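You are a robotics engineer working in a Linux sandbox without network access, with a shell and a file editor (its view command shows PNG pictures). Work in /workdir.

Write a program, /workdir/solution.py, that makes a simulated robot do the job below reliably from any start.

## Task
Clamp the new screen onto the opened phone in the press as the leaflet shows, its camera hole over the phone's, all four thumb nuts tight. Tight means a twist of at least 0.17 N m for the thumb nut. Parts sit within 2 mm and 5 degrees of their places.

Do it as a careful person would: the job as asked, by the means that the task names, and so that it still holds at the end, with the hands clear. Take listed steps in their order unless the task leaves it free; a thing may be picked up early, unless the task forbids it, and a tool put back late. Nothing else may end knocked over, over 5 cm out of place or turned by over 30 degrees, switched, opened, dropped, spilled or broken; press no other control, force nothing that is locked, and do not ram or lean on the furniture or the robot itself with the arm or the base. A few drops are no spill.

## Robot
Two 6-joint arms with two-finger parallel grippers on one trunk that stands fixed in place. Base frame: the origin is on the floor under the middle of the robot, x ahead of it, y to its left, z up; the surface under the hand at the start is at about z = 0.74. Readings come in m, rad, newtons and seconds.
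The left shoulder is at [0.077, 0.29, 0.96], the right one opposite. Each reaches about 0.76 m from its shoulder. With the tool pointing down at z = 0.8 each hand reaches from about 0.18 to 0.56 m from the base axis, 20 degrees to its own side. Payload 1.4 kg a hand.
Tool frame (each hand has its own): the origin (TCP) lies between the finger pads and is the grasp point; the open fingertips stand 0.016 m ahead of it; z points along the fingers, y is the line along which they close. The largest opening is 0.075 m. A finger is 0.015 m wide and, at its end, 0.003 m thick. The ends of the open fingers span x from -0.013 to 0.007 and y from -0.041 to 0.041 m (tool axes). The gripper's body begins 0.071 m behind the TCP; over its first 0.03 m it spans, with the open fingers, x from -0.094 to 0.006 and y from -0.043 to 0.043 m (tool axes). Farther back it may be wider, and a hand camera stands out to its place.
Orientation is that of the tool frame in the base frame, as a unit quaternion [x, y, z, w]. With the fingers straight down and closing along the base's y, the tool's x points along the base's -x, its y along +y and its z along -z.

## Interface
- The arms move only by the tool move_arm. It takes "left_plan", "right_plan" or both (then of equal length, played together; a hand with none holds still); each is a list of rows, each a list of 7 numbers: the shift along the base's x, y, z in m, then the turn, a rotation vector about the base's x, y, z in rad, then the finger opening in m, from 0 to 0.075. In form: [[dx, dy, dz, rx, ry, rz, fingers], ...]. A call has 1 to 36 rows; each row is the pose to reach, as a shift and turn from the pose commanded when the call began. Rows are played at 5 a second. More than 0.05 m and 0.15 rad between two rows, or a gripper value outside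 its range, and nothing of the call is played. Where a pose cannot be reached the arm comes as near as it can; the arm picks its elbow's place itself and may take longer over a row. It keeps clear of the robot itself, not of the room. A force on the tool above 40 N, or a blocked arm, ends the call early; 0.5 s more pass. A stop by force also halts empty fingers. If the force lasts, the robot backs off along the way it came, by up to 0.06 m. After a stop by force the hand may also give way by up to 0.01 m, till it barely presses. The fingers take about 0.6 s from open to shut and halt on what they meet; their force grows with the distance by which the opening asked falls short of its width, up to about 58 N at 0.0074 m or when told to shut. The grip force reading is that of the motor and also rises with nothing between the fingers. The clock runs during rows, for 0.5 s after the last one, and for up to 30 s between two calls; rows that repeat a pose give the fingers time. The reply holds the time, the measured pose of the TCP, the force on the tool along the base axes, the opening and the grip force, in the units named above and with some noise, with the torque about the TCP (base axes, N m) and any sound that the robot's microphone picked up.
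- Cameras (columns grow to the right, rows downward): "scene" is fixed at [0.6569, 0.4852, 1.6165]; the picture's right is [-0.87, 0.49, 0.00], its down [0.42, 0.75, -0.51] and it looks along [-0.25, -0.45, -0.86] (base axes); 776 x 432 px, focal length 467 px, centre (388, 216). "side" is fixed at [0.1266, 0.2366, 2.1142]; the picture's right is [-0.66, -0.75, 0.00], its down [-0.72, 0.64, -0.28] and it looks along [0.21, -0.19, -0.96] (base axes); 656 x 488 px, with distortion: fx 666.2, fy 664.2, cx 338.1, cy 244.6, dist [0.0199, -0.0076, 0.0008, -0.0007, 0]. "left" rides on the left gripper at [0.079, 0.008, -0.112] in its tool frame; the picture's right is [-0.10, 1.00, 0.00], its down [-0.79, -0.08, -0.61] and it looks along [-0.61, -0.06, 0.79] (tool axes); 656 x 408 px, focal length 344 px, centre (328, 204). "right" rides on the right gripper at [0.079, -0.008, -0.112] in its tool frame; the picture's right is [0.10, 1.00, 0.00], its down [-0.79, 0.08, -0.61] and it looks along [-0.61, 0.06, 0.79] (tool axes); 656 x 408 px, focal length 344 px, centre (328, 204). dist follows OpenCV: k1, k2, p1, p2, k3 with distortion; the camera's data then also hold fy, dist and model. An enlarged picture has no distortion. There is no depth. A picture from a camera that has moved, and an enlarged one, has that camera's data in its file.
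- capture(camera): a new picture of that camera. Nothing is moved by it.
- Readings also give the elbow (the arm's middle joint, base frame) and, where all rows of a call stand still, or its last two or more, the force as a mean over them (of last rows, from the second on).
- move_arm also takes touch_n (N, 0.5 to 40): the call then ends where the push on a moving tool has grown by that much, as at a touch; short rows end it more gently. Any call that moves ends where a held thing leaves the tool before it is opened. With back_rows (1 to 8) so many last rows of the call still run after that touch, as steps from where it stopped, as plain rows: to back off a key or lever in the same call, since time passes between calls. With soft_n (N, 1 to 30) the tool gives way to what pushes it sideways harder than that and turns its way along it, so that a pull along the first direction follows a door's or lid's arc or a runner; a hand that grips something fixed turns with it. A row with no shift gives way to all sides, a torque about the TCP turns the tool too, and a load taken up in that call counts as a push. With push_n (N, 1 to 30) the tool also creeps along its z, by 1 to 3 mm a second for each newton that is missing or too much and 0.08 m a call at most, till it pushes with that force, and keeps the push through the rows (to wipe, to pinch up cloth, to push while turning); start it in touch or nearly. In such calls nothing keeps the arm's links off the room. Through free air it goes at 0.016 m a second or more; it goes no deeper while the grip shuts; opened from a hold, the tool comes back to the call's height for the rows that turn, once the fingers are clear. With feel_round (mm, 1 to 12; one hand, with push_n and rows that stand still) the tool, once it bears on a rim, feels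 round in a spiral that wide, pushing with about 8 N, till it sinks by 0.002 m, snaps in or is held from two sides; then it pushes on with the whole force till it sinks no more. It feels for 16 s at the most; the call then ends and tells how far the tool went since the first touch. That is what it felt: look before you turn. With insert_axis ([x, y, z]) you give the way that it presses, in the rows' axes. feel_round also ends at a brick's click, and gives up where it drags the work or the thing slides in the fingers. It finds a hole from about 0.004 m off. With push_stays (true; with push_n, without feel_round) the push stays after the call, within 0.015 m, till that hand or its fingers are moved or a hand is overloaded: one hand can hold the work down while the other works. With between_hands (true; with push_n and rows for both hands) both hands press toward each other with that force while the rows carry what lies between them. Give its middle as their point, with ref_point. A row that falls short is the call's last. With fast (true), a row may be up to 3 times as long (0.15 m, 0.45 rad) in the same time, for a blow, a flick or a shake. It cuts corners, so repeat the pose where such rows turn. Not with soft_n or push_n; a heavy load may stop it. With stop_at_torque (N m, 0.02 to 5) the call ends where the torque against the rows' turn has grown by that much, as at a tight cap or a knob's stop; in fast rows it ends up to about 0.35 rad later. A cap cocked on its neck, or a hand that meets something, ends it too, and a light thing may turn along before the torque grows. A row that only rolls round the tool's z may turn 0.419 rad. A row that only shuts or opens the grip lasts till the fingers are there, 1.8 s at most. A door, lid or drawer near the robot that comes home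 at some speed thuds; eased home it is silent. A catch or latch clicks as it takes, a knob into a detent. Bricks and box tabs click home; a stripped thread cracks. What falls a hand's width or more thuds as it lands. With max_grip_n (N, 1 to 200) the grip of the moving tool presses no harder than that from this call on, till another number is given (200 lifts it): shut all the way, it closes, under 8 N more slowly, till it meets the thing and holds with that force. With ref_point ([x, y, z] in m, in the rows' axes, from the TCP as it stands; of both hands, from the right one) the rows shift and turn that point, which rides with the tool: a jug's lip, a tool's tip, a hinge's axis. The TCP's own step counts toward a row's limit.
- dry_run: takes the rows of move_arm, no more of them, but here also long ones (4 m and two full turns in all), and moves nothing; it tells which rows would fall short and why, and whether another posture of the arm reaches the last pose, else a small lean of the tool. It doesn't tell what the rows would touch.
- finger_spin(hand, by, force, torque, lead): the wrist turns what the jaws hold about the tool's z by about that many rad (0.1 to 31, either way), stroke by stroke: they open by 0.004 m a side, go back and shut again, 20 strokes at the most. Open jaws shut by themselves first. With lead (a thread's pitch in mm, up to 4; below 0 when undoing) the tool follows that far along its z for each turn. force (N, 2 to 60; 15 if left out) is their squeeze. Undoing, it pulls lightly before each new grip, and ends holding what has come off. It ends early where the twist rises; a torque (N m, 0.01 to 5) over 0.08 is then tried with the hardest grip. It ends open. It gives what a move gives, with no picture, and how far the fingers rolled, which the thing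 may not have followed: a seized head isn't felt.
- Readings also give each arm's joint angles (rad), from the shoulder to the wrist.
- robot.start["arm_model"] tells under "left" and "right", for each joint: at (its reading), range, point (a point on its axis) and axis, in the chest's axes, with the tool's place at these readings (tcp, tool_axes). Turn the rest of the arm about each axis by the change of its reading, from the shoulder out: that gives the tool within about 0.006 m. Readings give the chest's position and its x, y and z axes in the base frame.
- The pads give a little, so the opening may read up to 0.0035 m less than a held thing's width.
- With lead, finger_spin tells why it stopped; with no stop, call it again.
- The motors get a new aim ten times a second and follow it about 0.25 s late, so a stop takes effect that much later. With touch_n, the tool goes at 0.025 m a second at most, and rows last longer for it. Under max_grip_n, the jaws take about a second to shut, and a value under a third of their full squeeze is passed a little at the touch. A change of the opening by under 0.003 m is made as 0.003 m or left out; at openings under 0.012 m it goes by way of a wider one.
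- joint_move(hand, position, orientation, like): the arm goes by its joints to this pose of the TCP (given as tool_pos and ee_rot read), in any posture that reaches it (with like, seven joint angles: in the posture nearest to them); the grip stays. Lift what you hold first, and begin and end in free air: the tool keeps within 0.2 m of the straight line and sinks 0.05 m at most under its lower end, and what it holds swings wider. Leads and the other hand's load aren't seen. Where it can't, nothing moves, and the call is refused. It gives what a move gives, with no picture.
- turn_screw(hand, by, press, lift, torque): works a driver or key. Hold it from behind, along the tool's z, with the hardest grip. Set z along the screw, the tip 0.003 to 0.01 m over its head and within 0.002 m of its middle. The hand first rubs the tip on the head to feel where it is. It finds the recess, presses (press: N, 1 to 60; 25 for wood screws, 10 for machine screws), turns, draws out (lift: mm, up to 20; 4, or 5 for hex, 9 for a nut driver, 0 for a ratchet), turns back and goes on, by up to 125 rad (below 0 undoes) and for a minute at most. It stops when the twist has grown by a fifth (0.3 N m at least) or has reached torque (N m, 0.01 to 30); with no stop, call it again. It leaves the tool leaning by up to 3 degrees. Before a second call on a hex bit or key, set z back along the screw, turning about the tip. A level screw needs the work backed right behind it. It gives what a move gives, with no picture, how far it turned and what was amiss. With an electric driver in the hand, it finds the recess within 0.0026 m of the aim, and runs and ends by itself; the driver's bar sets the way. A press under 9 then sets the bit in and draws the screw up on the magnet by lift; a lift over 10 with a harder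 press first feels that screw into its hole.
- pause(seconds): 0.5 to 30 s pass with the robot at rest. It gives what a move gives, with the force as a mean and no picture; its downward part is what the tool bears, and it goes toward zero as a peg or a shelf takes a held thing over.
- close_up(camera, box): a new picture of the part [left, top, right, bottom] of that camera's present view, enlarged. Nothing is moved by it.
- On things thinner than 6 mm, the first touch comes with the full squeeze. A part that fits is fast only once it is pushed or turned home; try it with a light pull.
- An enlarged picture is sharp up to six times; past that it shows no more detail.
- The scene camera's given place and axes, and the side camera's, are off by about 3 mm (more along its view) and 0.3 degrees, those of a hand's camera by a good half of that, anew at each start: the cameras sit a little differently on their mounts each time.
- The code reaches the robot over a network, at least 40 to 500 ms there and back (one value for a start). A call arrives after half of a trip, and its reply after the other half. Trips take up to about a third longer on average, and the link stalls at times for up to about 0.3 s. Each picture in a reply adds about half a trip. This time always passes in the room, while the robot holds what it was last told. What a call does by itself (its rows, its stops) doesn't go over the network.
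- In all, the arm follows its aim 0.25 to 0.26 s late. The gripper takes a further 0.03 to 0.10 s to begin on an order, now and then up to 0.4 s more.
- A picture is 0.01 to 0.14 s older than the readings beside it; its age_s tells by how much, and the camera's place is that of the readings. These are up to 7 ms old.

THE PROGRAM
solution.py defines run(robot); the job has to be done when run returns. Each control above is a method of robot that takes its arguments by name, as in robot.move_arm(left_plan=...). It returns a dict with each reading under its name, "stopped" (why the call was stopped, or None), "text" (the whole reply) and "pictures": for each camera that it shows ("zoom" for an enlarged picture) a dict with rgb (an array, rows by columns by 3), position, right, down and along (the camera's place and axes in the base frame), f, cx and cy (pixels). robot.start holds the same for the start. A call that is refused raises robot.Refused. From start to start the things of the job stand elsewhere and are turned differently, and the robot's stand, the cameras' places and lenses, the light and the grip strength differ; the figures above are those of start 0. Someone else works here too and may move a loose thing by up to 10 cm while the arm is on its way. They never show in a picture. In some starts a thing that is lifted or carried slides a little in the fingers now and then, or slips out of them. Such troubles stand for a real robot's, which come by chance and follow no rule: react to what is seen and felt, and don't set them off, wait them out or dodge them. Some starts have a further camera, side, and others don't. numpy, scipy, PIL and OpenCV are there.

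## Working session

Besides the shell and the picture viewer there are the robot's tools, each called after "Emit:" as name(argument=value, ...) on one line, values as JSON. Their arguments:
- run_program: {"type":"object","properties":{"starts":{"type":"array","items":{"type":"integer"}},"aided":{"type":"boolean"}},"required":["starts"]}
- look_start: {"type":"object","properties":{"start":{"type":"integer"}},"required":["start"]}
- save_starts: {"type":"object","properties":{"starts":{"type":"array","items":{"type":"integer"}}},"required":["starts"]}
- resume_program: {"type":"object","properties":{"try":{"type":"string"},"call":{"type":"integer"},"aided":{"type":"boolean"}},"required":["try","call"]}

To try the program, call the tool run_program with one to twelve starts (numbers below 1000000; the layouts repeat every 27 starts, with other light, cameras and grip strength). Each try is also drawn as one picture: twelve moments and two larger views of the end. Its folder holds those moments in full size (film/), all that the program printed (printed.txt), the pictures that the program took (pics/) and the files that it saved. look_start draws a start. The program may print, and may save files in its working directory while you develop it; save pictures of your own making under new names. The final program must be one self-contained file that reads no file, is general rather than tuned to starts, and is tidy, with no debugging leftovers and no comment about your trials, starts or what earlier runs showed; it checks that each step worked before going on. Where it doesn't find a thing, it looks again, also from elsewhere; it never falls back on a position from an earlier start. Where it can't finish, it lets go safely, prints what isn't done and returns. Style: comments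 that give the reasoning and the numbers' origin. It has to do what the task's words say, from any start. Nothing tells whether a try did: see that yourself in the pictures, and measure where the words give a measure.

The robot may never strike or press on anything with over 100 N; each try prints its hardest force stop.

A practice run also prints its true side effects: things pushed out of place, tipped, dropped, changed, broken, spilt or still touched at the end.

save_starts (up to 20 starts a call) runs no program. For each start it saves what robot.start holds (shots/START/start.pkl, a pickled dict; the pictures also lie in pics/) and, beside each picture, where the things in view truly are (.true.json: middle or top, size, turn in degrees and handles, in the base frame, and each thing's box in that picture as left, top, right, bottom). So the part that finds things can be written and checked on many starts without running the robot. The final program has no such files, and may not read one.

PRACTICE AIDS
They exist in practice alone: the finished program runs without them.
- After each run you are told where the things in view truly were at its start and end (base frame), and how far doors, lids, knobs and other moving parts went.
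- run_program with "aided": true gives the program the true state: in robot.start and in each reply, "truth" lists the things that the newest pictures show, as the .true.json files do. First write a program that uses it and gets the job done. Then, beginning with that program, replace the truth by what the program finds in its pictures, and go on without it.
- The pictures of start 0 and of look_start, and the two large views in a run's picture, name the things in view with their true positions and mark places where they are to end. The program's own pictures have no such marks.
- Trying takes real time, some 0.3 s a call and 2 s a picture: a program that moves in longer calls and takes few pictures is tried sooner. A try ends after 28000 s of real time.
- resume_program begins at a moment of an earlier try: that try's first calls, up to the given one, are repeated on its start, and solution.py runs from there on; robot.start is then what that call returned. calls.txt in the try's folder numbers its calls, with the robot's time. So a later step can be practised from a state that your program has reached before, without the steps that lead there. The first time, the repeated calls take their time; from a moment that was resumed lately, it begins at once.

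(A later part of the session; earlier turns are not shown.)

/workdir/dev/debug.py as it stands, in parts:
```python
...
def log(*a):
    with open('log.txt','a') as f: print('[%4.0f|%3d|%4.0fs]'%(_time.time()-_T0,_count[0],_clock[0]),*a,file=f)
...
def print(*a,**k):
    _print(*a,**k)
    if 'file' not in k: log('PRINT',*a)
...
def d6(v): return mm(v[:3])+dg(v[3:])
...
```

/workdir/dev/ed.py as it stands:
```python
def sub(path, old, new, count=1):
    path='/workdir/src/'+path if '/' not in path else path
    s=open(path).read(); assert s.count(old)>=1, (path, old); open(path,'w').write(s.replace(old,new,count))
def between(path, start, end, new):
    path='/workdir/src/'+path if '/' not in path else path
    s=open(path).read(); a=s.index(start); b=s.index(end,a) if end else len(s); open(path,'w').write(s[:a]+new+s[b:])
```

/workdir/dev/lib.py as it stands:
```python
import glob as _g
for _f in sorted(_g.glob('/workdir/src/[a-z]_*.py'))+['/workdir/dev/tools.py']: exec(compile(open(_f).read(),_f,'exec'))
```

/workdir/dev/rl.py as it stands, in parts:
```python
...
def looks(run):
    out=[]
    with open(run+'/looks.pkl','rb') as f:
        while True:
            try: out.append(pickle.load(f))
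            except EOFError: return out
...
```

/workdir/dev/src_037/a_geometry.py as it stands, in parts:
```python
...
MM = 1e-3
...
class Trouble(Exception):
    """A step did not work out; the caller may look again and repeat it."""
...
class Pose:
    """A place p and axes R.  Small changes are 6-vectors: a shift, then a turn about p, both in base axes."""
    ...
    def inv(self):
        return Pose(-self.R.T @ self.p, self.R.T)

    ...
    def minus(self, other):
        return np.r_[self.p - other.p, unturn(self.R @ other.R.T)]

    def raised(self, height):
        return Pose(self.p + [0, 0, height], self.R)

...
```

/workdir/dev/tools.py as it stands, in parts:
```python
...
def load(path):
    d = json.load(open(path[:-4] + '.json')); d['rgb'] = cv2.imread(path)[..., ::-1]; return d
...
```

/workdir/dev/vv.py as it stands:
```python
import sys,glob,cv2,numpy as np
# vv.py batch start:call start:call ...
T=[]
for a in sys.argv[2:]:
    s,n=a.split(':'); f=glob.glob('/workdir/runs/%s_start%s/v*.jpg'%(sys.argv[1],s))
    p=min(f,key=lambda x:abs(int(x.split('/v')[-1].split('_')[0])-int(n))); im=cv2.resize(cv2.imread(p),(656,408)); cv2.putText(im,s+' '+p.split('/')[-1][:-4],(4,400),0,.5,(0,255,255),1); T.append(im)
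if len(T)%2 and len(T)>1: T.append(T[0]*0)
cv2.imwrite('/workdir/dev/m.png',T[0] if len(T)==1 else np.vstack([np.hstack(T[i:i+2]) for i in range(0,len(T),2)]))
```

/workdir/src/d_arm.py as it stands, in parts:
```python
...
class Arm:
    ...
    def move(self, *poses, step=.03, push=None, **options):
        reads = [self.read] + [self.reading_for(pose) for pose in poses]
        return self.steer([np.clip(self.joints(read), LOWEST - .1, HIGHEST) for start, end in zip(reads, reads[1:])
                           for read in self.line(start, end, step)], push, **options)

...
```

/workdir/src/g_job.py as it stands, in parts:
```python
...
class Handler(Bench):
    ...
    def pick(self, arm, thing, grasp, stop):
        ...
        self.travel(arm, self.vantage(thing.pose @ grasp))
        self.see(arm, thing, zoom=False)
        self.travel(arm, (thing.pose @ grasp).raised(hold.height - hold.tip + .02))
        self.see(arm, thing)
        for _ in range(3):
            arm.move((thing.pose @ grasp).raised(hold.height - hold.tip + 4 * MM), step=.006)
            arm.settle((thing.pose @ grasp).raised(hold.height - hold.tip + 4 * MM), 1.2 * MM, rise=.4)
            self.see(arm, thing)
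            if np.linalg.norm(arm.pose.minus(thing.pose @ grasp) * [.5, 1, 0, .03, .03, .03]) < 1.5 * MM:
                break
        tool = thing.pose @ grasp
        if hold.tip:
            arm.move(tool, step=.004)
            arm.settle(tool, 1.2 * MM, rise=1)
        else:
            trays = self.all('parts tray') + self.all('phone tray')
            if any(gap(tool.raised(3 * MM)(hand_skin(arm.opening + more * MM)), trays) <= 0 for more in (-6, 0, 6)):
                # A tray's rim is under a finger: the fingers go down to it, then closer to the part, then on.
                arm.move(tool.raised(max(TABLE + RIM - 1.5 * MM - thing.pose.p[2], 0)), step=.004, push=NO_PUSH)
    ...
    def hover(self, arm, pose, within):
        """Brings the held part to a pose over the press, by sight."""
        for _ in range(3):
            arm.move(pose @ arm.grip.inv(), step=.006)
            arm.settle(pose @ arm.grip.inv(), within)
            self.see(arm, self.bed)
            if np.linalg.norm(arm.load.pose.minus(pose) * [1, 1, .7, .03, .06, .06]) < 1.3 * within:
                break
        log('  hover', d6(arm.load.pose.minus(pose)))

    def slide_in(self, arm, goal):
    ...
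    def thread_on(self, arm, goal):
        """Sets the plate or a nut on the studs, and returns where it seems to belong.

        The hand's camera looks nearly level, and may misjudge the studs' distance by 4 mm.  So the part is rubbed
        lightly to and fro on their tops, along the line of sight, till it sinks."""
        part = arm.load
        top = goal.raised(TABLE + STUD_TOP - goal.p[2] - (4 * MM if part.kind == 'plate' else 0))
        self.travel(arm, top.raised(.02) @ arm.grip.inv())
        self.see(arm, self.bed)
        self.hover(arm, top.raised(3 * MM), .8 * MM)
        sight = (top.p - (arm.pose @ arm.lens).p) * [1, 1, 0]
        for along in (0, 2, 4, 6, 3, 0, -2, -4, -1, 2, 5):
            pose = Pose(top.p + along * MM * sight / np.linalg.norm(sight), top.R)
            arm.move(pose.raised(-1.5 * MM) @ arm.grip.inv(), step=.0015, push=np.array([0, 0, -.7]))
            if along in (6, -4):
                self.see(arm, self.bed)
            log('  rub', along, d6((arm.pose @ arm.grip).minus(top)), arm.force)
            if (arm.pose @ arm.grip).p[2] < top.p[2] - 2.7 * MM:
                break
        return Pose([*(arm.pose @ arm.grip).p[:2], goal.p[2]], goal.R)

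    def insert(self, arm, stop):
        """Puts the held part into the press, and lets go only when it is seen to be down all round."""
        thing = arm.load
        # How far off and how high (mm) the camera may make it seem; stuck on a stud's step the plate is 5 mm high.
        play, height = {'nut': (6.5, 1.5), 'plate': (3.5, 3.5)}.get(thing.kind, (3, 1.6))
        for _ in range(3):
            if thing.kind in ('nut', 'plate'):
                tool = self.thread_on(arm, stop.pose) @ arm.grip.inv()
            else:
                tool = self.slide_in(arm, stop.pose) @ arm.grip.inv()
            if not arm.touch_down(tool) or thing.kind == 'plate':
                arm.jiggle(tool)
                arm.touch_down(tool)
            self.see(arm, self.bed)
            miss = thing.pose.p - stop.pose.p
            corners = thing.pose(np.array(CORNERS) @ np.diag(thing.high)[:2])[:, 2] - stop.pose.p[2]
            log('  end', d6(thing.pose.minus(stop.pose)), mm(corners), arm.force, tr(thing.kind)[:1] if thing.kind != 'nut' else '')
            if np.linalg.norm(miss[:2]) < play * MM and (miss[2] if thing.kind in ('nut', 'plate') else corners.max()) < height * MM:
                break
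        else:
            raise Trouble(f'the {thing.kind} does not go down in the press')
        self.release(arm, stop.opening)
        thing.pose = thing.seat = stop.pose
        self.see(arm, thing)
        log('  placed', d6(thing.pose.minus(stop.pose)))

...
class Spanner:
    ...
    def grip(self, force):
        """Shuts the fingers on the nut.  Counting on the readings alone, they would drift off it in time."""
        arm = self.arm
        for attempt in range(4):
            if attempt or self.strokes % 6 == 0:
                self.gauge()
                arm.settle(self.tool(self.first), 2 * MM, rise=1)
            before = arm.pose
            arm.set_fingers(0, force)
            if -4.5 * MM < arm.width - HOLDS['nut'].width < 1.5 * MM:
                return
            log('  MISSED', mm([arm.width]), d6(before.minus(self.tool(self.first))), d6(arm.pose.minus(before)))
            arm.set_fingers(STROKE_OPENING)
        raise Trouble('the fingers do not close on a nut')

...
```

```bash
cd /workdir; sed -n '165,212p;353,376p' runs/039_start12/log.txt | cut -c1-250; python3 - <<'E'
exec(open('/workdir/dev/rl.py').read())
last=None
for st in looks('/workdir/runs/039_start12'):
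    b=[(t['centre'][:2],t['yaw']) for t in st['truth'] if 'bed' in t['name']]
    if b and b!=last: print(st['call'],b); last=b
E
```

```text
[ 668|442| 584s] look l  all 0.94/0.63 surp (0.1 -0.4 0.9)(-0.1 0.4 -0.2) err (-4.2 19.3 -5.8)(-1.3 3.0 1.3) parts:0.94 nut:0.85 nut:0.81 LOAD 0.90/0.67 (0.4 0.3 0.3)(-0.1 0.1 0.1) 2.5s
[ 668|442| 584s]   grip (0.2 -0.2 0.5)(-0.2 -0.1 0.0)
[ 678|447| 593s] look l  all 0.73/0.52 surp (0.3 -0.5 0.3)(0.2 -0.1 -0.3) err (-3.3 17.5 -3.9)(-2.9 1.8 1.5) scree:0.82 bed:0.75 parts:0.41 plate:0.77 LOAD 0.89/0.63 (-0.0 0.1 -0.0)(0.0 0.3 -0.0) 2.7s
[ 692|458| 604s] look l  all 0.80/0.52 surp (-0.3 -0.4 -0.4)(-0.0 0.3 -0.2) err (-3.6 17.3 -4.5)(-2.8 2.2 1.2) scree:0.79 bed:0.75 parts:0.57 phone:0.65 plate:0.96 LOAD 0.89/0.61 (0.0 -0.0 0.0)(-0.0 0.1 0.0) 3.0s
[ 707|469| 615s] look l  all 0.81/0.52 surp (0.5 -0.0 0.4)(0.0 0.0 -0.1) err (-3.1 17.4 -4.1)(-2.8 2.2 1.1) scree:0.79 bed:0.76 parts:0.56 phone:0.62 plate:0.96 LOAD 0.89/0.59 (-0.0 0.1 -0.0)(-0.2 0.0 0.1) 3.1s
[ 712|473| 619s] look l  all 0.80/0.53 surp (0.0 0.6 -0.4)(0.1 -0.1 0.1) err (-3.1 18.0 -4.5)(-2.7 2.1 1.2) scree:0.79 bed:0.76 parts:0.55 phone:0.67 plate:0.96 LOAD 0.91/0.65 (-0.0 -0.1 -0.0)(-0.1 -0.0 0.1) 2.7s
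[ 712|473| 619s]   hover (0.9 0.3 -0.2)(0.2 -0.4 0.1)
[ 717|474| 621s]   rub 0 (0.6 -1.0 0.9)(-0.1 -0.3 -0.1) [ 0.1 -0.4  3.2]
[ 719|475| 622s]   rub 2 (2.0 -1.6 0.8)(0.0 0.0 -0.1) [-2.2  0.7  0.5]
[ 722|476| 624s]   rub 4 (2.8 -1.8 0.8)(-0.0 -0.2 -0.1) [-3.5  0.7  1.5]
[ 727|479| 627s] look l  all 0.80/0.51 surp (0.4 -0.0 1.1)(-0.0 0.1 0.0) err (-2.7 17.9 -3.5)(-2.8 2.2 1.3) scree:0.79 bed:0.73 parts:0.55 phone:0.58 plate:0.96 LOAD 0.91/0.60 (0.0 0.1 0.0)(-0.0 0.3 0.0) 3.2s
[ 727|479| 627s]   rub 6 (5.4 -2.7 2.1)(-0.1 -0.1 -0.1) [-2.4  0.6  0.7]
[ 730|480| 629s]   rub 3 (5.5 -2.7 1.8)(-0.3 -0.8 -0.1) [ 2.3 -2.  -0.1]
[ 733|481| 631s]   rub 0 (5.9 -2.9 0.3)(-0.7 -1.5 -0.1) [ 1.6 -0.9 -0.1]
[ 736|482| 633s]   rub -2 (6.1 -2.9 -0.6)(-0.8 -1.8 -0.1) [ 2.2 -1.7 -0.2]
[ 743|485| 637s] look l  all 0.80/0.56 surp (0.2 -0.4 -0.1)(-0.0 -0.1 0.0) err (-2.5 17.8 -3.7)(-2.8 2.0 1.1) scree:0.79 bed:0.73 parts:0.59 phone:0.56 plate:0.95 LOAD 0.90/0.56 (-0.0 -0.0 -0.0)(0.1 0.0 -0.0) 3.2s
[ 743|485| 637s]   rub -4 (6.1 -3.4 -0.7)(-1.2 -2.4 -0.1) [ 2.7 -1.4 -1.2]
[ 747|486| 640s]   rub -1 (6.1 -3.5 1.2)(-0.9 -1.7 -0.1) [-0.5 -1.4  0.6]
[ 749|487| 642s]   rub 2 (6.4 -3.4 -0.6)(-0.6 -1.2 -0.0) [-0.3  0.3  0.2]
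[ 752|488| 644s]   rub 5 (6.3 -3.4 -2.2)(-0.4 -0.6 -0.1) [-0.8  0.3 -0.1]
[ 773|501| 656s] look l  all 0.79/0.56 surp (-0.3 -0.4 -0.1)(-0.1 0.1 -0.1) err (-2.7 17.2 -3.9)(-2.9 2.1 1.1) scree:0.78 bed:0.72 parts:0.58 phone:0.56 plate:0.96 LOAD 0.87/0.57 (0.1 -0.1 0.0)(-0.0 1.4 0.0) 4.0s
[ 773|501| 656s]   end (10.1 -6.8 -0.9)(-0.4 0.4 -0.3) (-1.1 -0.8 -0.9 -1.0) [ 0.5 -0.4 -0.4] 
[ 778|505| 661s] look l  all 0.72/0.51 surp (-0.4 0.1 -0.6)(-0.0 -0.1 0.2) err (-3.3 17.3 -4.1)(-2.9 2.0 1.3) scree:0.80 bed:0.76 parts:0.41 plate:0.77 LOAD 0.91/0.62 (-0.0 0.1 -0.0)(0.0 0.2 -0.0) 2.5s
[ 785|509| 666s] look l  all 0.80/0.57 surp (-0.0 0.0 0.3)(0.0 0.1 -0.1) err (-3.3 17.4 -4.0)(-2.8 2.1 1.1) scree:0.79 bed:0.74 parts:0.57 phone:0.64 plate:0.96 LOAD 0.91/0.58 (0.0 -0.1 0.0)(-0.1 0.3 0.1) 2.9s
[ 785|509| 666s]   hover (0.4 -0.3 0.6)(0.2 0.2 -0.1)
[ 788|510| 668s]   rub 0 (1.7 -0.8 1.5)(-0.0 -0.3 -0.1) [-0.2 -0.5  3.7]
[ 790|511| 669s]   rub 2 (2.5 -1.2 1.5)(0.0 -0.2 -0.1) [-1.6  0.4  1. ]
[ 792|512| 671s]   rub 4 (5.7 -2.5 1.5)(-0.1 -0.4 -0.1) [-1.   0.9  0.6]
[ 797|515| 673s] look l  all 0.80/0.57 surp (-0.1 0.3 0.2)(-0.0 -0.1 0.0) err (-3.3 17.7 -3.9)(-2.9 2.0 1.1) scree:0.79 bed:0.72 parts:0.57 phone:0.56 plate:0.96 LOAD 0.90/0.58 (-0.0 -0.0 -0.0)(0.1 0.1 -0.1) 3.3s
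[ 797|515| 673s]   rub 6 (5.7 -2.3 1.8)(-0.1 -0.1 -0.1) [-2.5  0.8  1.9]
[ 800|516| 676s]   rub 3 (5.5 -2.2 1.5)(-0.2 -0.5 -0.1) [ 0.7 -1.8  0.6]
[ 804|517| 678s]   rub 0 (4.3 -1.6 1.7)(-0.4 -0.9 -0.1) [ 2.8 -0.6  1.2]
[ 806|518| 680s]   rub -2 (3.0 -1.1 1.4)(-0.4 -1.0 -0.1) [ 0.1 -0.4  1.7]
[ 813|521| 683s] look l  all 0.80/0.54 surp (0.0 -0.2 0.3)(-0.0 -0.0 -0.0) err (-3.3 17.6 -3.6)(-2.9 1.9 1.1) scree:0.80 bed:0.74 parts:0.54 phone:0.64 plate:0.97 LOAD 0.90/0.59 (-0.0 -0.0 -0.0)(0.1 0.2 -0.0) 3.7s
[ 813|521| 683s]   rub -4 (0.7 -0.3 1.9)(-0.4 -0.8 -0.1) [ 2.9 -0.2  0.3]
[ 815|522| 686s]   rub -1 (0.4 -0.4 2.1)(-0.4 -0.6 -0.1) [-1.9  0.9 -0.4]
[ 817|523| 687s]   rub 2 (3.6 -1.4 1.7)(-0.0 -0.2 -0.1) [-2.6  1.3  2.1]
[ 819|524| 689s]   rub 5 (4.9 -2.3 2.2)(-0.1 -0.2 -0.1) [0.4 0.  2.1]
[ 827|529| 693s] look l  all 0.75/0.52 surp (0.7 0.8 0.6)(0.1 -0.0 0.1) err (-2.4 18.4 -3.1)(-2.8 1.9 1.2) scree:0.78 bed:0.68 parts:0.58 phone:0.58 plate:0.87 LOAD 0.84/0.52 (0.1 -0.0 0.1)(-0.1 2.1 0.1) 3.1s
[ 827|529| 693s]   end (8.3 -3.0 2.3)(0.4 1.5 -0.1) (2.0 2.6 2.0 2.6) [ 0.2 -0.4  4.1] 
[ 833|533| 698s] look l  all 0.82/0.51 surp (-0.5 -0.5 -2.2)(0.1 0.4 -0.1) err (-3.2 17.8 -5.1)(-2.7 2.3 1.0) scree:0.81 bed:0.71 parts:0.55 plate:0.96 LOAD 0.87/0.59 (0.0 0.0 0.0)(-0.0 0.5 0.0) 2.6s
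[ 840|538| 704s] look l  all 0.71/0.52 surp (-0.2 -0.0 0.9)(-0.1 -0.3 0.0) err (-3.3 18.0 -4.3)(-2.8 2.0 0.9) scree:0.80 bed:0.74 parts:0.54 phone:0.62 plate:0.73 LOAD 0.90/0.59 (-0.0 -0.1 -0.0)(-0.1 0.1 0.0) 2.7s
[ 840|538| 704s]   hover (-0.1 0.5 1.0)(-0.0 -0.3 0.0)
[ 842|539| 706s]   rub 0 (-2.4 1.1 -5.0)(0.3 0.6 -0.1) [ 1.2  0.  -1.1]
[ 847|543| 709s] look l  all 0.77/0.51 surp (0.5 -0.2 0.6)(-0.0 -0.1 0.0) err (-2.8 17.9 -3.7)(-2.8 1.9 1.0) scree:0.81 bed:0.72 parts:0.51 phone:0.69 plate:0.91 LOAD 0.90/0.56 (0.2 0.0 0.2)(-0.0 0.4 0.0) 2.8s
[ 847|543| 709s]   end (-2.2 0.6 0.7)(0.1 0.5 -0.0) (0.6 0.8 0.6 0.8) [-1.   0.6  6.6] 
[ 852|547| 715s] look l  all 0.79/0.53 surp (0.2 0.0 -0.1)(0.1 0.5 -0.1) err (-2.7 17.7 -3.7)(-2.7 2.4 0.9) scree:0.81 bed:0.62 *nut:0.93 plate:0.91  2.2s
[ 852|547| 715s]   placed (-0.0 -0.1 0.4)(0.0 0.0 0.0)
[1853|969|1585s] STEP tightening nut 1
[1854|969|1585s] strokes left lean 32 (16.0 -56.0)
[1858|973|1591s] look l  all 0.69/0.53 surp (-0.7 -0.8 0.5)(0.1 -0.2 -0.1) err (-4.6 17.8 -1.8)(-2.6 2.6 1.6) scree:0.70 bed:0.76 parts:0.32 *nut:0.91 nut:0.90 plate:0.75  2.0s
[1858|973|1591s]   gauge (-0.2 -0.1 0.4) (46.3) T 62.0 0.786
[1861|976|1595s] look l  all 0.73/0.51 surp (0.1 0.3 0.7)(-0.2 0.1 0.1) err (-3.5 17.5 -3.3)(-2.8 2.3 1.3) scree:0.78 bed:0.81 *nut:0.91 nut:0.81 plate:0.68  1.9s
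[1861|976|1595s]   gauge (-0.1 -0.2 0.3) (46.3) T 62.0 0.786
[1866|979|1599s] look l  all 0.79/0.55 surp (0.3 0.2 0.2)(0.1 -0.1 -0.1) err (-1.6 17.5 -5.1)(-3.0 1.6 1.7) scree:0.97 bed:0.79 phone:0.83 *nut:0.83 plate:0.61  2.3s
[1866|979|1599s]   gauge (-0.0 -0.0 0.1) (46.3) T 62.0 0.786
[1870|982|1603s] look l  all 0.82/0.54 surp (-0.3 -0.4 0.1)(-0.2 -0.0 0.0) err (-1.9 17.3 -5.1)(-3.1 1.5 1.7) scree:0.97 bed:0.62 phone:0.80 *nut:0.96 plate:0.72  2.0s
[1870|982|1603s]   gauge (-0.0 0.0 0.0) (46.3) T 62.0 0.786
[1888|984|1610s]   stroke 71 True (-0.7 0.2 -0.1)(-0.2 0.2 0.0) end (-0.8 0.7 -0.8)(0.1 0.5 0.0) (22.3) 55.2 [-2.9  1.3  0.1] [-15.  -1.   7.] T -9.0 0.786
[1914|987|1621s]   stroke 72 True (0.6 -0.2 -0.8)(-0.1 0.2 0.2) end (-0.2 -0.5 -2.4)(-0.0 0.1 0.0) (22.5) 54.7 [-3.   0.  -0.8] [3. 6. 4.] T -79.0 0.786
[1945|990|1632s]   stroke 71 True (0.2 -0.1 -1.0)(0.1 -0.3 0.2) end (-3.1 2.9 -2.6)(0.5 1.2 0.0) (22.5) 55.4 [-6.1 -0.6  0. ] [ 19. -34.   4.] T -157.0 0.786
[1965|993|1640s]    reply: stopped in row 9 (left hand): the torque grew by the amount asked; the commanded pose is now the measured one ['stopped in row 9 (left hand): the torque grew by the amount asked; the commanded pose is now the measured one']
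[1965|993|1640s]   stroke 29 False (-2.0 4.0 -0.2)(1.2 0.7 0.4) end (-6.1 6.2 -0.3)(0.4 1.8 -0.0) (22.3) 54.4 [-0.7  1.1 -1.9] [-26.   3.   9.] T -175.0 0.785
[1971|995|1643s]   MISSED (0.0) (5.2 2.9 5.4)(0.3 -1.0 0.5) (1.5 4.8 1.7)(1.4 -0.6 0.8)
[1975|998|1646s] look l  all 0.44/0.22 surp (0.0 -0.0 0.0)(-0.0 -0.0 0.0) err (-1.7 17.4 -5.4)(-3.1 1.5 1.6) scree:0.63 bed:0.22 *nut:0.27 plate:0.56  2.0s
[1977|1000|1648s] look l W all 0.83/0.57 surp (7.9 -8.3 0.0)(0.1 -0.1 -4.2) err (6.2 9.1 -5.4)(-3.0 1.5 -2.6) scree:0.96 bed:0.72 phone:0.12 *nut:0.93 nut:0.85 plate:0.85  2.8s
[1977|1000|1648s]   gauge (-0.0 0.1 -0.1) (46.0) T -175.0 0.786
[1987|1005|1655s]    reply: stopped in row 3 (left hand): the torque grew by the amount asked; the commanded pose is now the measured one ['stopped in row 3 (left hand): the torque grew by the amount asked; the commanded pose is now the measured one'
[1987|1005|1655s]   stroke 1 False (0.4 -0.2 -0.4)(0.6 1.2 0.4) end (-1.1 -0.7 -1.1)(-0.2 0.6 0.0) (22.3) 54.9 [-0.6  1.   0.2] [  3. -15.  -4.] T -175.0 0.786
[1992|1008|1658s] look l  all 0.75/0.53 surp (1.1 1.4 -0.3)(-0.1 0.3 -0.2) err (6.9 10.4 -5.2)(-3.1 1.8 -2.6) scree:0.97 bed:0.71 *nut:0.86 plate:0.60  2.1s
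[1992|1008|1658s]   gauge (-0.0 0.1 0.0) (46.0) T -175.0 0.786
[1992|1008|1658s] tight 0 after 244 [(16.0, 0.786), (5.0, 0.786), (-61.0, 0.786), (-175.0, 0.786)]
20 [([0.56, 0.04], -90.0)]
998 [([0.556, 0.046], -86.0)]
1008 [([0.555, 0.046], -85.0)]
1054 [([0.555, 0.046], -86.0)]
```

```bash
cd /workdir; grep -n "STEP\|TROUBLE\|PRINT\|reply\|MISSED" runs/039_start14/log.txt | grep -v "torque grew" | cut -c1-200 | head -40; grep -c MISSED runs/039_*/log.txt; grep -h MISSED runs/039_*/log.txt | cut -c1-200; grep  "PRINT Trouble" runs/039_*/log.txt | grep -v "show the plate" | cut -c1-220
```

```text
10:[  38| 22|  10s] STEP sighting in the left hand
15:[  50| 29|  37s] STEP sighting in the right hand
20:[  66| 37|  56s] STEP laying in the pad
41:[ 151| 89| 133s] STEP laying in the phone
65:[ 247|150| 232s]    reply: stopped in row 5 (left hand): the held thing left the tool; the commanded pose is now the measured one ['stopped in row 5 (left hand): the held thing left the tool; the c
66:[ 247|150| 232s] TROUBLE
67:[ 247|150| 232s] PRINT Trouble in laying in the phone: the left arm stopped: stopped in row 5 (left hand): the held thing left the tool; the commanded pose is now the measured one.
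76:[ 275|168| 242s] STEP laying in the phone
97:[ 349|217| 328s] STEP laying in the screen
118:[ 445|268| 409s] STEP laying in the plate
135:[ 521|316| 479s] TROUBLE
136:[ 521|316| 479s] PRINT Trouble in laying in the plate: the right camera does not show the plate where it was.
143:[ 549|334| 489s] STEP setting on nut 1
162:[ 630|384| 575s] STEP setting on nut 2
166:[ 645|391| 592s] TROUBLE
167:[ 645|391| 592s] PRINT Trouble in setting on nut 2: the right camera does not show the nut where it was.
173:[ 664|404| 599s] STEP setting on nut 2
190:[ 725|442| 662s] STEP setting on nut 3
207:[ 776|474| 710s] STEP setting on nut 4
213:[ 798|491| 739s]    reply: stopped in row 6 (right hand): the held thing left the tool; the commanded pose is now the measured one ['stopped in row 6 (right hand): the held thing left the tool; th
214:[ 798|491| 739s] TROUBLE
215:[ 798|491| 739s] PRINT Trouble in setting on nut 4: the right arm stopped: stopped in row 6 (right hand): the held thing left the tool; the commanded pose is now the measured one.
221:[ 816|503| 748s] STEP setting on nut 4
239:[ 880|543| 814s] STEP running down nut 1
262:[1107|641|1044s] STEP running down nut 2
282:[1265|700|1204s] STEP running down nut 3
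305:[1486|788|1406s] STEP running down nut 4
325:[1699|854|1579s] STEP tightening nut 1
345:[1784|883|1635s] STEP tightening nut 2
364:[1860|908|1693s] STEP tightening nut 3
384:[1952|935|1750s] STEP tightening nut 4
403:[2025|965|1813s] STEP tightening nut 1
421:[2058|985|1846s] STEP tightening nut 2
439:[2097|1007|1889s] STEP tightening nut 3
457:[2142|1032|1935s] PRINT The screen is clamped on and all four nuts are tight.
runs/039_start0/log.txt:0
runs/039_start10/log.txt:0
runs/039_start12/log.txt:1
runs/039_start14/log.txt:0
runs/039_start15/log.txt:0
runs/039_start18/log.txt:0
runs/039_start4/log.txt:0
runs/039_start5/log.txt:0
runs/039_start6/log.txt:0
runs/039_start8/log.txt:0
[1971|995|1643s]   MISSED (0.0) (5.2 2.9 5.4)(0.3 -1.0 0.5) (1.5 4.8 1.7)(1.4 -0.6 0.8)
runs/039_start0/log.txt:[ 658|408| 558s] PRINT Trouble in setting on nut 3: the left arm stopped: stopped in row 6 (left hand): the held thing left the tool; the commanded pose is now the measured one.
runs/039_start14/log.txt:[ 247|150| 232s] PRINT Trouble in laying in the phone: the left arm stopped: stopped in row 5 (left hand): the held thing left the tool; the commanded pose is now the measured one.
runs/039_start14/log.txt:[ 645|391| 592s] PRINT Trouble in setting on nut 2: the right camera does not show the nut where it was.
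runs/039_start14/log.txt:[ 798|491| 739s] PRINT Trouble in setting on nut 4: the right arm stopped: stopped in row 6 (right hand): the held thing left the tool; the commanded pose is now the measured one.
runs/039_start18/log.txt:[ 687|530| 575s] PRINT Trouble in setting on nut 3: the right camera does not show the nut where it was.
runs/039_start18/log.txt:[ 838|657| 687s] PRINT Trouble in setting on nut 3: the right camera does not show the nut where it was.
runs/039_start18/log.txt:[1257|940|1001s] PRINT Trouble in setting on nut 4: the nut does not go down in the press.
runs/039_start18/log.txt:[1333|1021|1084s] PRINT Trouble in setting on nut 4: the right arm stopped: stopped in row 3 (right hand): the force on the tool passed its limit at 40 N (the readings are from after the stop); t
```

```bash
cd /workdir; for r in 0 4 5 6 10 12 14 15; do echo "== $r"; awk '/STEP (laying in the plate|setting)/{on=1} /STEP running/{on=0} on&&/ plan /{arm=$0; sub(/.*plan /,"",arm); n=0} on&&/  rub /{n++; if(n==1){f=$0; sub(/.*rub 0 /,"",f); sub(/\)\(.*/,")",f)}} on&&/  end /{e=$0; sub(/.*end /,"",e); sub(/\)\(.*/,")",e); print substr(arm,1,16), substr(arm,index(arm,"->"),16), "first",f, "rubs",n,"end",e; n=0}' runs/039_start$r/log.txt; done
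```

```text
== 0
plate r lean 36  -> (0.51 0.09    first (-1.0 -0.8 -3.8) rubs 1 end (-0.2 0.0 0.4)
nut l lean 32 al -> (0.55 0.14  - first (1.1 -0.7 2.0) rubs 4 end (9.1 -2.9 -0.2)
nut l lean 32 al -> (0.55 0.14  - first (-2.0 1.0 -4.7) rubs 1 end (-1.5 0.8 0.3)
nut r lean 24 al -> (0.47 0.04    first (-0.4 -0.1 -4.0) rubs 1 end (0.4 0.2 0.0)
nut l lean 28 al -> (0.55 0.04  - first (-0.8 -0.0 -5.2) rubs 1 end (-0.2 0.2 0.1)
nut l lean 20 al -> (0.47 0.14  - first (0.4 -0.0 -2.5) rubs 2 end (1.0 -0.3 -0.7)
== 4
plate r lean 32  -> (0.50 0.05    first (-0.8 -1.0 -2.7) rubs 2 end (-0.5 -0.3 -0.0)
nut r lean 40 al -> (0.55 0.10    first (0.7 0.1 -4.5) rubs 1 end (0.8 1.1 -0.4)
nut r lean 20 al -> (0.46 -0.00   first (-0.2 -0.4 -3.8) rubs 1 end (0.1 -0.0 0.1)
nut r lean 32 al -> (0.55 -0.00   first (-0.1 0.1 -3.4) rubs 1 end (1.0 0.5 -0.4)
nut l lean 24 al -> (0.46 0.10  - first (-1.2 0.7 -2.5) rubs 2 end (-0.6 0.2 0.3)
== 5
plate r lean 36  -> (0.55 0.03    first (-0.7 -1.0 -4.4) rubs 1 end (-1.1 -0.2 0.0)
nut l lean 40 al -> (0.59 0.08  - first (0.0 -0.2 -0.3) rubs 3 end (1.8 -0.3 -0.6)
nut r lean 24 al -> (0.51 -0.02   first (-0.9 -0.9 -2.7) rubs 1 end (0.1 -0.1 0.1)
nut r lean 36 al -> (0.59 -0.02   first (-0.4 0.4 -4.3) rubs 1 end (0.2 0.1 -0.0)
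nut l lean 28 al -> (0.51 0.08  - first (0.1 -0.0 -0.6) rubs 2 end (1.1 -0.7 -0.7)
== 6
plate r lean 32  -> (0.56 -0.02   first (-0.9 -0.6 -3.1) rubs 1 end (-0.7 -0.4 -0.2)
nut l lean 36 al -> (0.60 0.03  - first (2.4 -1.0 -4.0) rubs 1 end (2.7 -1.7 -1.3)
nut r lean 24 al -> (0.52 -0.07   first (0.1 -0.2 -1.4) rubs 2 end (0.3 0.1 -0.0)
nut r lean 36 al -> (0.60 -0.07   first (-0.5 -0.2 -0.8) rubs 6 end (-1.4 -1.0 0.5)
nut r lean 32 al -> (0.52 0.03    first (-0.8 -0.8 -6.6) rubs 1 end (-0.1 -0.0 0.0)
== 10
plate r lean 20  -> (0.51 -0.11   first (-0.8 -0.6 -4.2) rubs 1 end (-3.3 -0.7 5.9)
plate r lean 20  -> (0.51 -0.11   first (-0.6 -0.6 -0.4) rubs 2 end (-0.7 0.1 0.3)
nut r lean 24 al -> (0.55 -0.06   first (-0.3 0.4 -2.2) rubs 2 end (1.1 0.4 -0.8)
nut r lean 12 al -> (0.47 -0.16   first (-0.9 -0.3 -1.3) rubs 2 end (0.2 0.2 -0.2)
nut r lean 20 al -> (0.55 -0.16   first (-0.1 -0.1 -1.2) rubs 2 end (0.6 0.2 -0.3)
nut r lean 16 al -> (0.47 -0.06   first (-1.3 -0.2 -3.7) rubs 1 end (-0.8 -0.5 0.8)
== 12
plate r lean 36  -> (0.56 0.05    first (-0.9 -0.4 -4.8) rubs 1 end (-1.0 -0.1 0.0)
nut l lean 32 al -> (0.60 0.10  - first (0.6 -1.0 0.9) rubs 11 end (10.1 -6.8 -0.9)
nut l lean 32 al -> (0.60 0.10  - first (1.7 -0.8 1.5) rubs 11 end (8.3 -3.0 2.3)
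nut l lean 32 al -> (0.60 0.10  - first (-2.4 1.1 -5.0) rubs 1 end (-2.2 0.6 0.7)
nut r lean 24 al -> (0.52 0.00    first (-0.8 0.0 -4.8) rubs 1 end (-0.0 -0.0 0.1)
nut r lean 36 al -> (0.60 0.00    first (-0.5 0.1 -6.0) rubs 1 end (-0.0 -0.4 0.1)
nut l lean 28 al -> (0.52 0.10  - first (-0.6 0.4 -0.9) rubs 2 end (1.5 -0.9 -0.9)
== 14
plate r lean 32  -> (0.56 -0.02   first (-0.8 -0.6 -4.9) rubs 1 end (-0.7 -0.6 1.8)
nut l lean 36 al -> (0.60 0.03  - first (-0.7 0.2 -0.7) rubs 2 end (-0.9 0.9 0.2)
nut r lean 20 al -> (0.52 -0.07   first (-1.0 -0.9 -4.1) rubs 1 end (-0.6 -0.4 0.6)
nut r lean 32 al -> (0.60 -0.07   first (-0.6 -0.7 -3.2) rubs 1 end (-0.0 -0.0 0.1)
nut r lean 28 al -> (0.52 0.03    first (-0.8 -1.0 -0.8) rubs 2 end (0.6 0.4 -0.3)
== 15
plate r lean 28  -> (0.51 0.04    first (-0.9 -0.8 -4.1) rubs 1 end (-0.6 -0.3 -0.3)
nut l lean 28 al -> (0.55 0.09  - first (0.2 0.2 -2.8) rubs 1 end (1.0 -0.5 -0.5)
nut r lean 20 al -> (0.47 -0.01   first (0.4 -0.5 -4.4) rubs 1 end (0.0 -0.1 0.2)
nut r lean 28 al -> (0.55 -0.01   first (0.6 -0.3 -2.3) rubs 2 end (0.6 0.4 -0.2)
nut r lean 28 al -> (0.47 0.09    first (-0.2 -1.0 -1.8) rubs 2 end (0.1 -0.0 0.2)
```

```bash
cd /workdir; sed -n '162,176p' runs/039_start14/log.txt | cut -c1-250; python3 - <<'E'
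exec(open('/workdir/dev/rl.py').read())
last=None
for st in looks('/workdir/runs/039_start14'):
    b=[(t['centre']) for t in st['truth'] if 'nut' in t['name']]
    if 370<st['call']<420: print(st['call'],b); last=b
E
python3 dev/vv.py 039 14:389 14:391
```

```text
[ 630|384| 575s] STEP setting on nut 2
[ 631|384| 575s] plan nut r lean 20 along   0 hd   15 c 0.0 o36 -> (0.52 -0.07   30) c 0.2 o36
[ 643|389| 589s] look r  all 0.88/0.62 surp (-0.5 -0.5 -0.1)(-0.2 -0.3 -0.0) err (-2.0 -14.3 -1.5)(-1.9 0.2 1.7) scree:0.92 plate:0.88 bed:0.95 parts:0.95 nut:0.53 *nut:0.00 nut:0.90 nut:0.90  2.2s
[ 645|391| 592s] look r W all 0.88/0.63 surp (0.2 0.2 -0.3)(0.0 -0.1 0.0) err (-1.8 -14.1 -1.7)(-1.9 0.1 1.8) scree:0.92 plate:0.89 bed:0.95 parts:0.95 nut:0.53 *nut:0.00 nut:0.90 nut:0.90  2.7s
[ 645|391| 592s] TROUBLE
[ 645|391| 592s] PRINT Trouble in setting on nut 2: the right camera does not show the nut where it was.
[ 653|396| 599s] find scene bed 0.96/1.52 (560.4 -23.1 0.0)y-0.3 t0.0
[ 655|397| 599s] find scene parts tray 0.97/1.53 0.59/0.92 (561.5 -233.5 -0.0)y177.3 t0.1
[ 661|401| 599s] find scene phone tray 0.97/1.46 0.74/1.13 0.51/0.85 0.50/0.76 (536.1 213.2 -0.0)y174.1 t0.0
[ 664|404| 599s] find scene nut 0.94/1.70 0.94/1.70 0.94/1.70 (526.1 -257.2 3.9)y-0.0 t0.0 (481.0 -255.1 3.9)y-0.0 t0.0 (478.6 -307.4 3.9)y-0.0 t0.0
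[ 664|404| 599s] stock nut (526.1 -257.2 3.9)y-0.0 t0.0 nut (481.0 -255.1 3.9)y-0.0 t0.0 nut (478.6 -307.4 3.9)y-0.0 t0.0
[ 664|404| 599s] STEP setting on nut 2
[ 665|404| 599s] plan nut r lean 20 along   0 hd   -0 c 0.0 o36 -> (0.52 -0.07   30) c 0.2 o36
[ 670|407| 614s] look r  all 0.91/0.65 surp (-0.1 0.8 1.2)(0.1 -0.0 0.1) err (-2.6 -13.1 -0.4)(-1.7 0.6 1.8) scree:0.95 plate:0.67 nut:0.72 bed:0.91 parts:0.95 *nut:0.90 nut:0.91 nut:0.91  2.3s
[ 674|410| 618s] look r  all 0.90/0.67 surp (0.8 -0.3 -1.7)(-0.2 -0.1 0.0) err (-1.7 -13.4 -2.4)(-1.8 0.7 1.8) parts:0.85 *nut:0.90 nut:0.78 nut:0.93  2.2s
374 [[0.603, 0.039, 0.807], [0.527, -0.243, 0.751], [0.482, -0.242, 0.751], [0.48, -0.294, 0.751]]
380 [[0.602, 0.04, 0.799], [0.527, -0.243, 0.751], [0.482, -0.242, 0.751], [0.48, -0.294, 0.751]]
384 [[0.602, 0.04, 0.799], [0.527, -0.243, 0.751], [0.482, -0.242, 0.751], [0.48, -0.294, 0.751]]
389 [[0.602, 0.04, 0.799], [0.527, -0.243, 0.751], [0.482, -0.242, 0.751], [0.48, -0.294, 0.751]]
391 [[0.602, 0.04, 0.799], [0.527, -0.243, 0.751], [0.482, -0.242, 0.751], [0.48, -0.294, 0.751]]
407 [[0.602, 0.04, 0.799], [0.527, -0.243, 0.751], [0.482, -0.242, 0.751], [0.48, -0.294, 0.751]]
410 [[0.602, 0.04, 0.799], [0.527, -0.243, 0.751], [0.482, -0.242, 0.751], [0.48, -0.294, 0.751]]
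414 [[0.602, 0.04, 0.799], [0.527, -0.243, 0.751], [0.482, -0.242, 0.751], [0.48, -0.294, 0.751]]
```

View /workdir/dev/m.png

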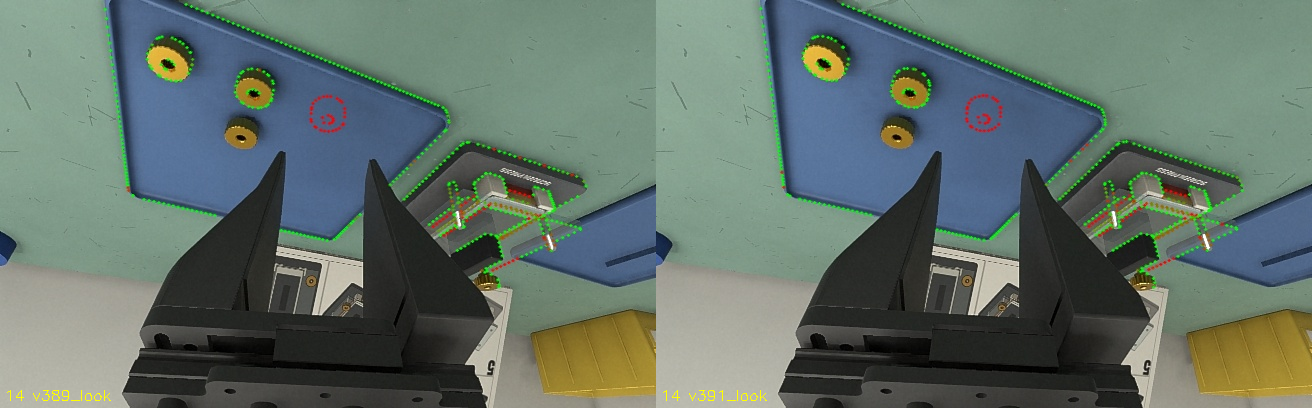

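```bash
cd /workdir; python3 - <<'E'
exec(open('/workdir/dev/ed.py').read())
between('g_job.py',"        self.hover(arm, top.raised(3 * MM), .8 * MM)\n","    def insert(",'''        sight = (top.p - (arm.pose @ arm.lens).p) * [1, 1, 0]
        for rub in [(0, 2, 4), (-4, -2, 0, 2), (4, 2, 0, -2, -4)]:
            poses = [Pose(top.p + along * MM * sight / np.linalg.norm(sight), top.R) for along in rub]
            self.hover(arm, poses[0].raised(3 * MM), .8 * MM)
            for pose in poses:
                arm.move(pose.raised(-1.5 * MM) @ arm.grip.inv(), step=.0015, push=np.array([0, 0, -.7]))
                log('  rub', d6((arm.pose @ arm.grip).minus(top)), arm.force)
                if (arm.pose @ arm.grip).p[2] < top.p[2] - 2.7 * MM:
                    return Pose([*(arm.pose @ arm.grip).p[:2], goal.p[2]], goal.R)
            arm.move(arm.pose.raised(6 * MM), step=.003)
        return goal

''')
sub('g_job.py',"""            if np.linalg.norm(arm.load.pose.minus(pose) * [1, 1, .7, .03, .06, .06]) < 1.3 * within:
                break
        log('  hover', d6(arm.load.pose.minus(pose)))
""","""            miss = np.linalg.norm(arm.load.pose.minus(pose) * [1, 1, .7, .03, .06, .06])
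            if miss < 1.3 * within:
                break
        log('  hover', d6(arm.load.pose.minus(pose)))
        if miss > 4 * MM:
            raise Trouble(f'the {arm.hand} arm does not get the {arm.load.kind} over its place')
""")
sub('g_job.py',"""            if np.linalg.norm(arm.pose.minus(thing.pose @ grasp) * [.5, 1, 0, .03, .03, .03]) < 1.5 * MM:
                break
""","""            miss = np.linalg.norm(arm.pose.minus(thing.pose @ grasp) * [.5, 1, 0, .03, .03, .03])
            if miss < 1.5 * MM:
                break
        log('  over', d6(arm.pose.minus(thing.pose @ grasp)))
        if miss > 4 * MM:
            raise Trouble(f'the {arm.hand} hand does not get over the {thing.kind}')
""")
sub('g_job.py',"if attempt or self.strokes % 6 == 0:","if attempt or force > 30 or self.strokes % 6 == 0:")
E
cat dev/pres3.py; cat dev/p3.py; cat dev/lib.py
```

```text
exec(open('/workdir/dev/lib.py').read())
import sys
class FakeRobot:
    def __init__(s,n): s.start=pickle.load(open(f'/workdir/shots/{n}/start.pkl','rb'))
for run in sorted(glob.glob('/workdir/runs/038_*'))[int(sys.argv[1])::2]:
    G=pickle.load(open(run+'/guesses.pkl','rb')); s=int(run.split('start')[1]); T=all_truth(s); B=Job(FakeRobot(s)); c0=B.scene_camera.pose
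    view=View(pic(run,G['scene']),B.scene_camera,name='scene'); out=[]; J=[]
    def enlarge(view,kind,pose):
        g=min((g for g in G['g'] if g[0]==kind),key=lambda g:np.linalg.norm(g[1]-pose.p))
        return View(pic(run,g[3]),view.mount,name='scene') if np.linalg.norm(g[1]-pose.p)<.03 else View(pic(run,G['scene']),view.mount,name='scene')
    B.enlarge=enlarge; j0=B.judge
    def judge(*a): r=j0(*a); J.append(r); return r
    B.judge=judge
    for kind in COUNTS:
        del J[:]; B.find(view,kind); tp=true_poses(T,kind); got=B.all(kind)
        ok=all(any(np.linalg.norm(t.pose.p[:2]-q.p[:2])<.02 and (PERIOD[kind]==0 or abs(wrap(t.pose.yaw-q.yaw,PERIOD[kind]))<4*DEG) for q in tp) for t in got) and len(got)==COUNTS[kind]
        J.sort(key=lambda j:-j[0]); k=COUNTS[kind]
        out.append('%s%s %.2f/%.2f'%('' if ok else '!!',kind[:3],J[k-1][1].presence,J[k-1][0])+(' (%.2f/%.2f)'%(J[k][1].presence,J[k][0]) if len(J)>k else ''))
    print(s,'cam %.1f'%(((B.scene_camera.pose.p-c0.p)@c0.R[:,2])*1000),' '.join(out),flush=True)
exec(open('/workdir/dev/lib.py').read())
import sys
class FakeRobot:
    def __init__(s,n): s.start=pickle.load(open(f'/workdir/shots/{n}/start.pkl','rb'))
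def world(n):
    B=Job(FakeRobot(n)); T=all_truth(n)
    for k in MODELS:
        for p in true_poses(T,k):
            if k=='screen': p.p[2]=(p.p[2]+p.top)/2-.0015+(.003 if p.true_tilt>2 else 0)
            B.things.append(Thing(k,p))
    return B
def short(r):
    arm,g,a,b,final=r
    lean=np.arccos(-g.R[2,2]); al=(g.p[0]+10*MM*g.R[0,2])*np.sign(-g.R[0,0])
    return '%s%.0f/%.0f c%.1f,%.1f'%(arm.hand[0],lean/DEG,al/MM,a.cost,b.cost)
if __name__=='__main__':
  for n in map(int,sys.argv[1:]):
    B=world(n); line=[]
    def bring(th,goal,aside=False):
        out=[]
        for k in range(4):
            try: r=plan(B,th,goal,aside)
            except Trouble as e: out.append('FAIL'); th.pose=th.seat=goal; break
            out.append(short(r)); th.pose=r[3].pose
            if r[4]: th.seat=th.pose
            if r[4] or aside: break
        line.append(th.kind[:3]+' '+'>'.join(out))
    S=B.all('screen')[0]
    for kind in LEVELS:
        if kind=='phone': bring(S,B.bed.pose.raised(.031),True)
        bring(B.all(kind)[0],B.bed.pose.raised(LEVELS[kind]))
    for k,nut in enumerate(B.all('nut')): bring(nut,B.stud(k))
    for k in range(4):
        arm,g,a,b=plan_strokes(B,B.nut_on(k),160); line.append('%s%.0f:%.0f..%.0f'%(arm.hand[0],np.arccos(-g.R[2,2])/DEG,a/DEG,b/DEG))
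    print(n,'(%.2f %.2f)'%tuple(B.bed.pose.p[:2]),' | '.join(line),flush=True)
import glob as _g
for _f in sorted(_g.glob('/workdir/src/[a-z]_*.py'))+['/workdir/dev/tools.py']: exec(compile(open(_f).read(),_f,'exec'))
```

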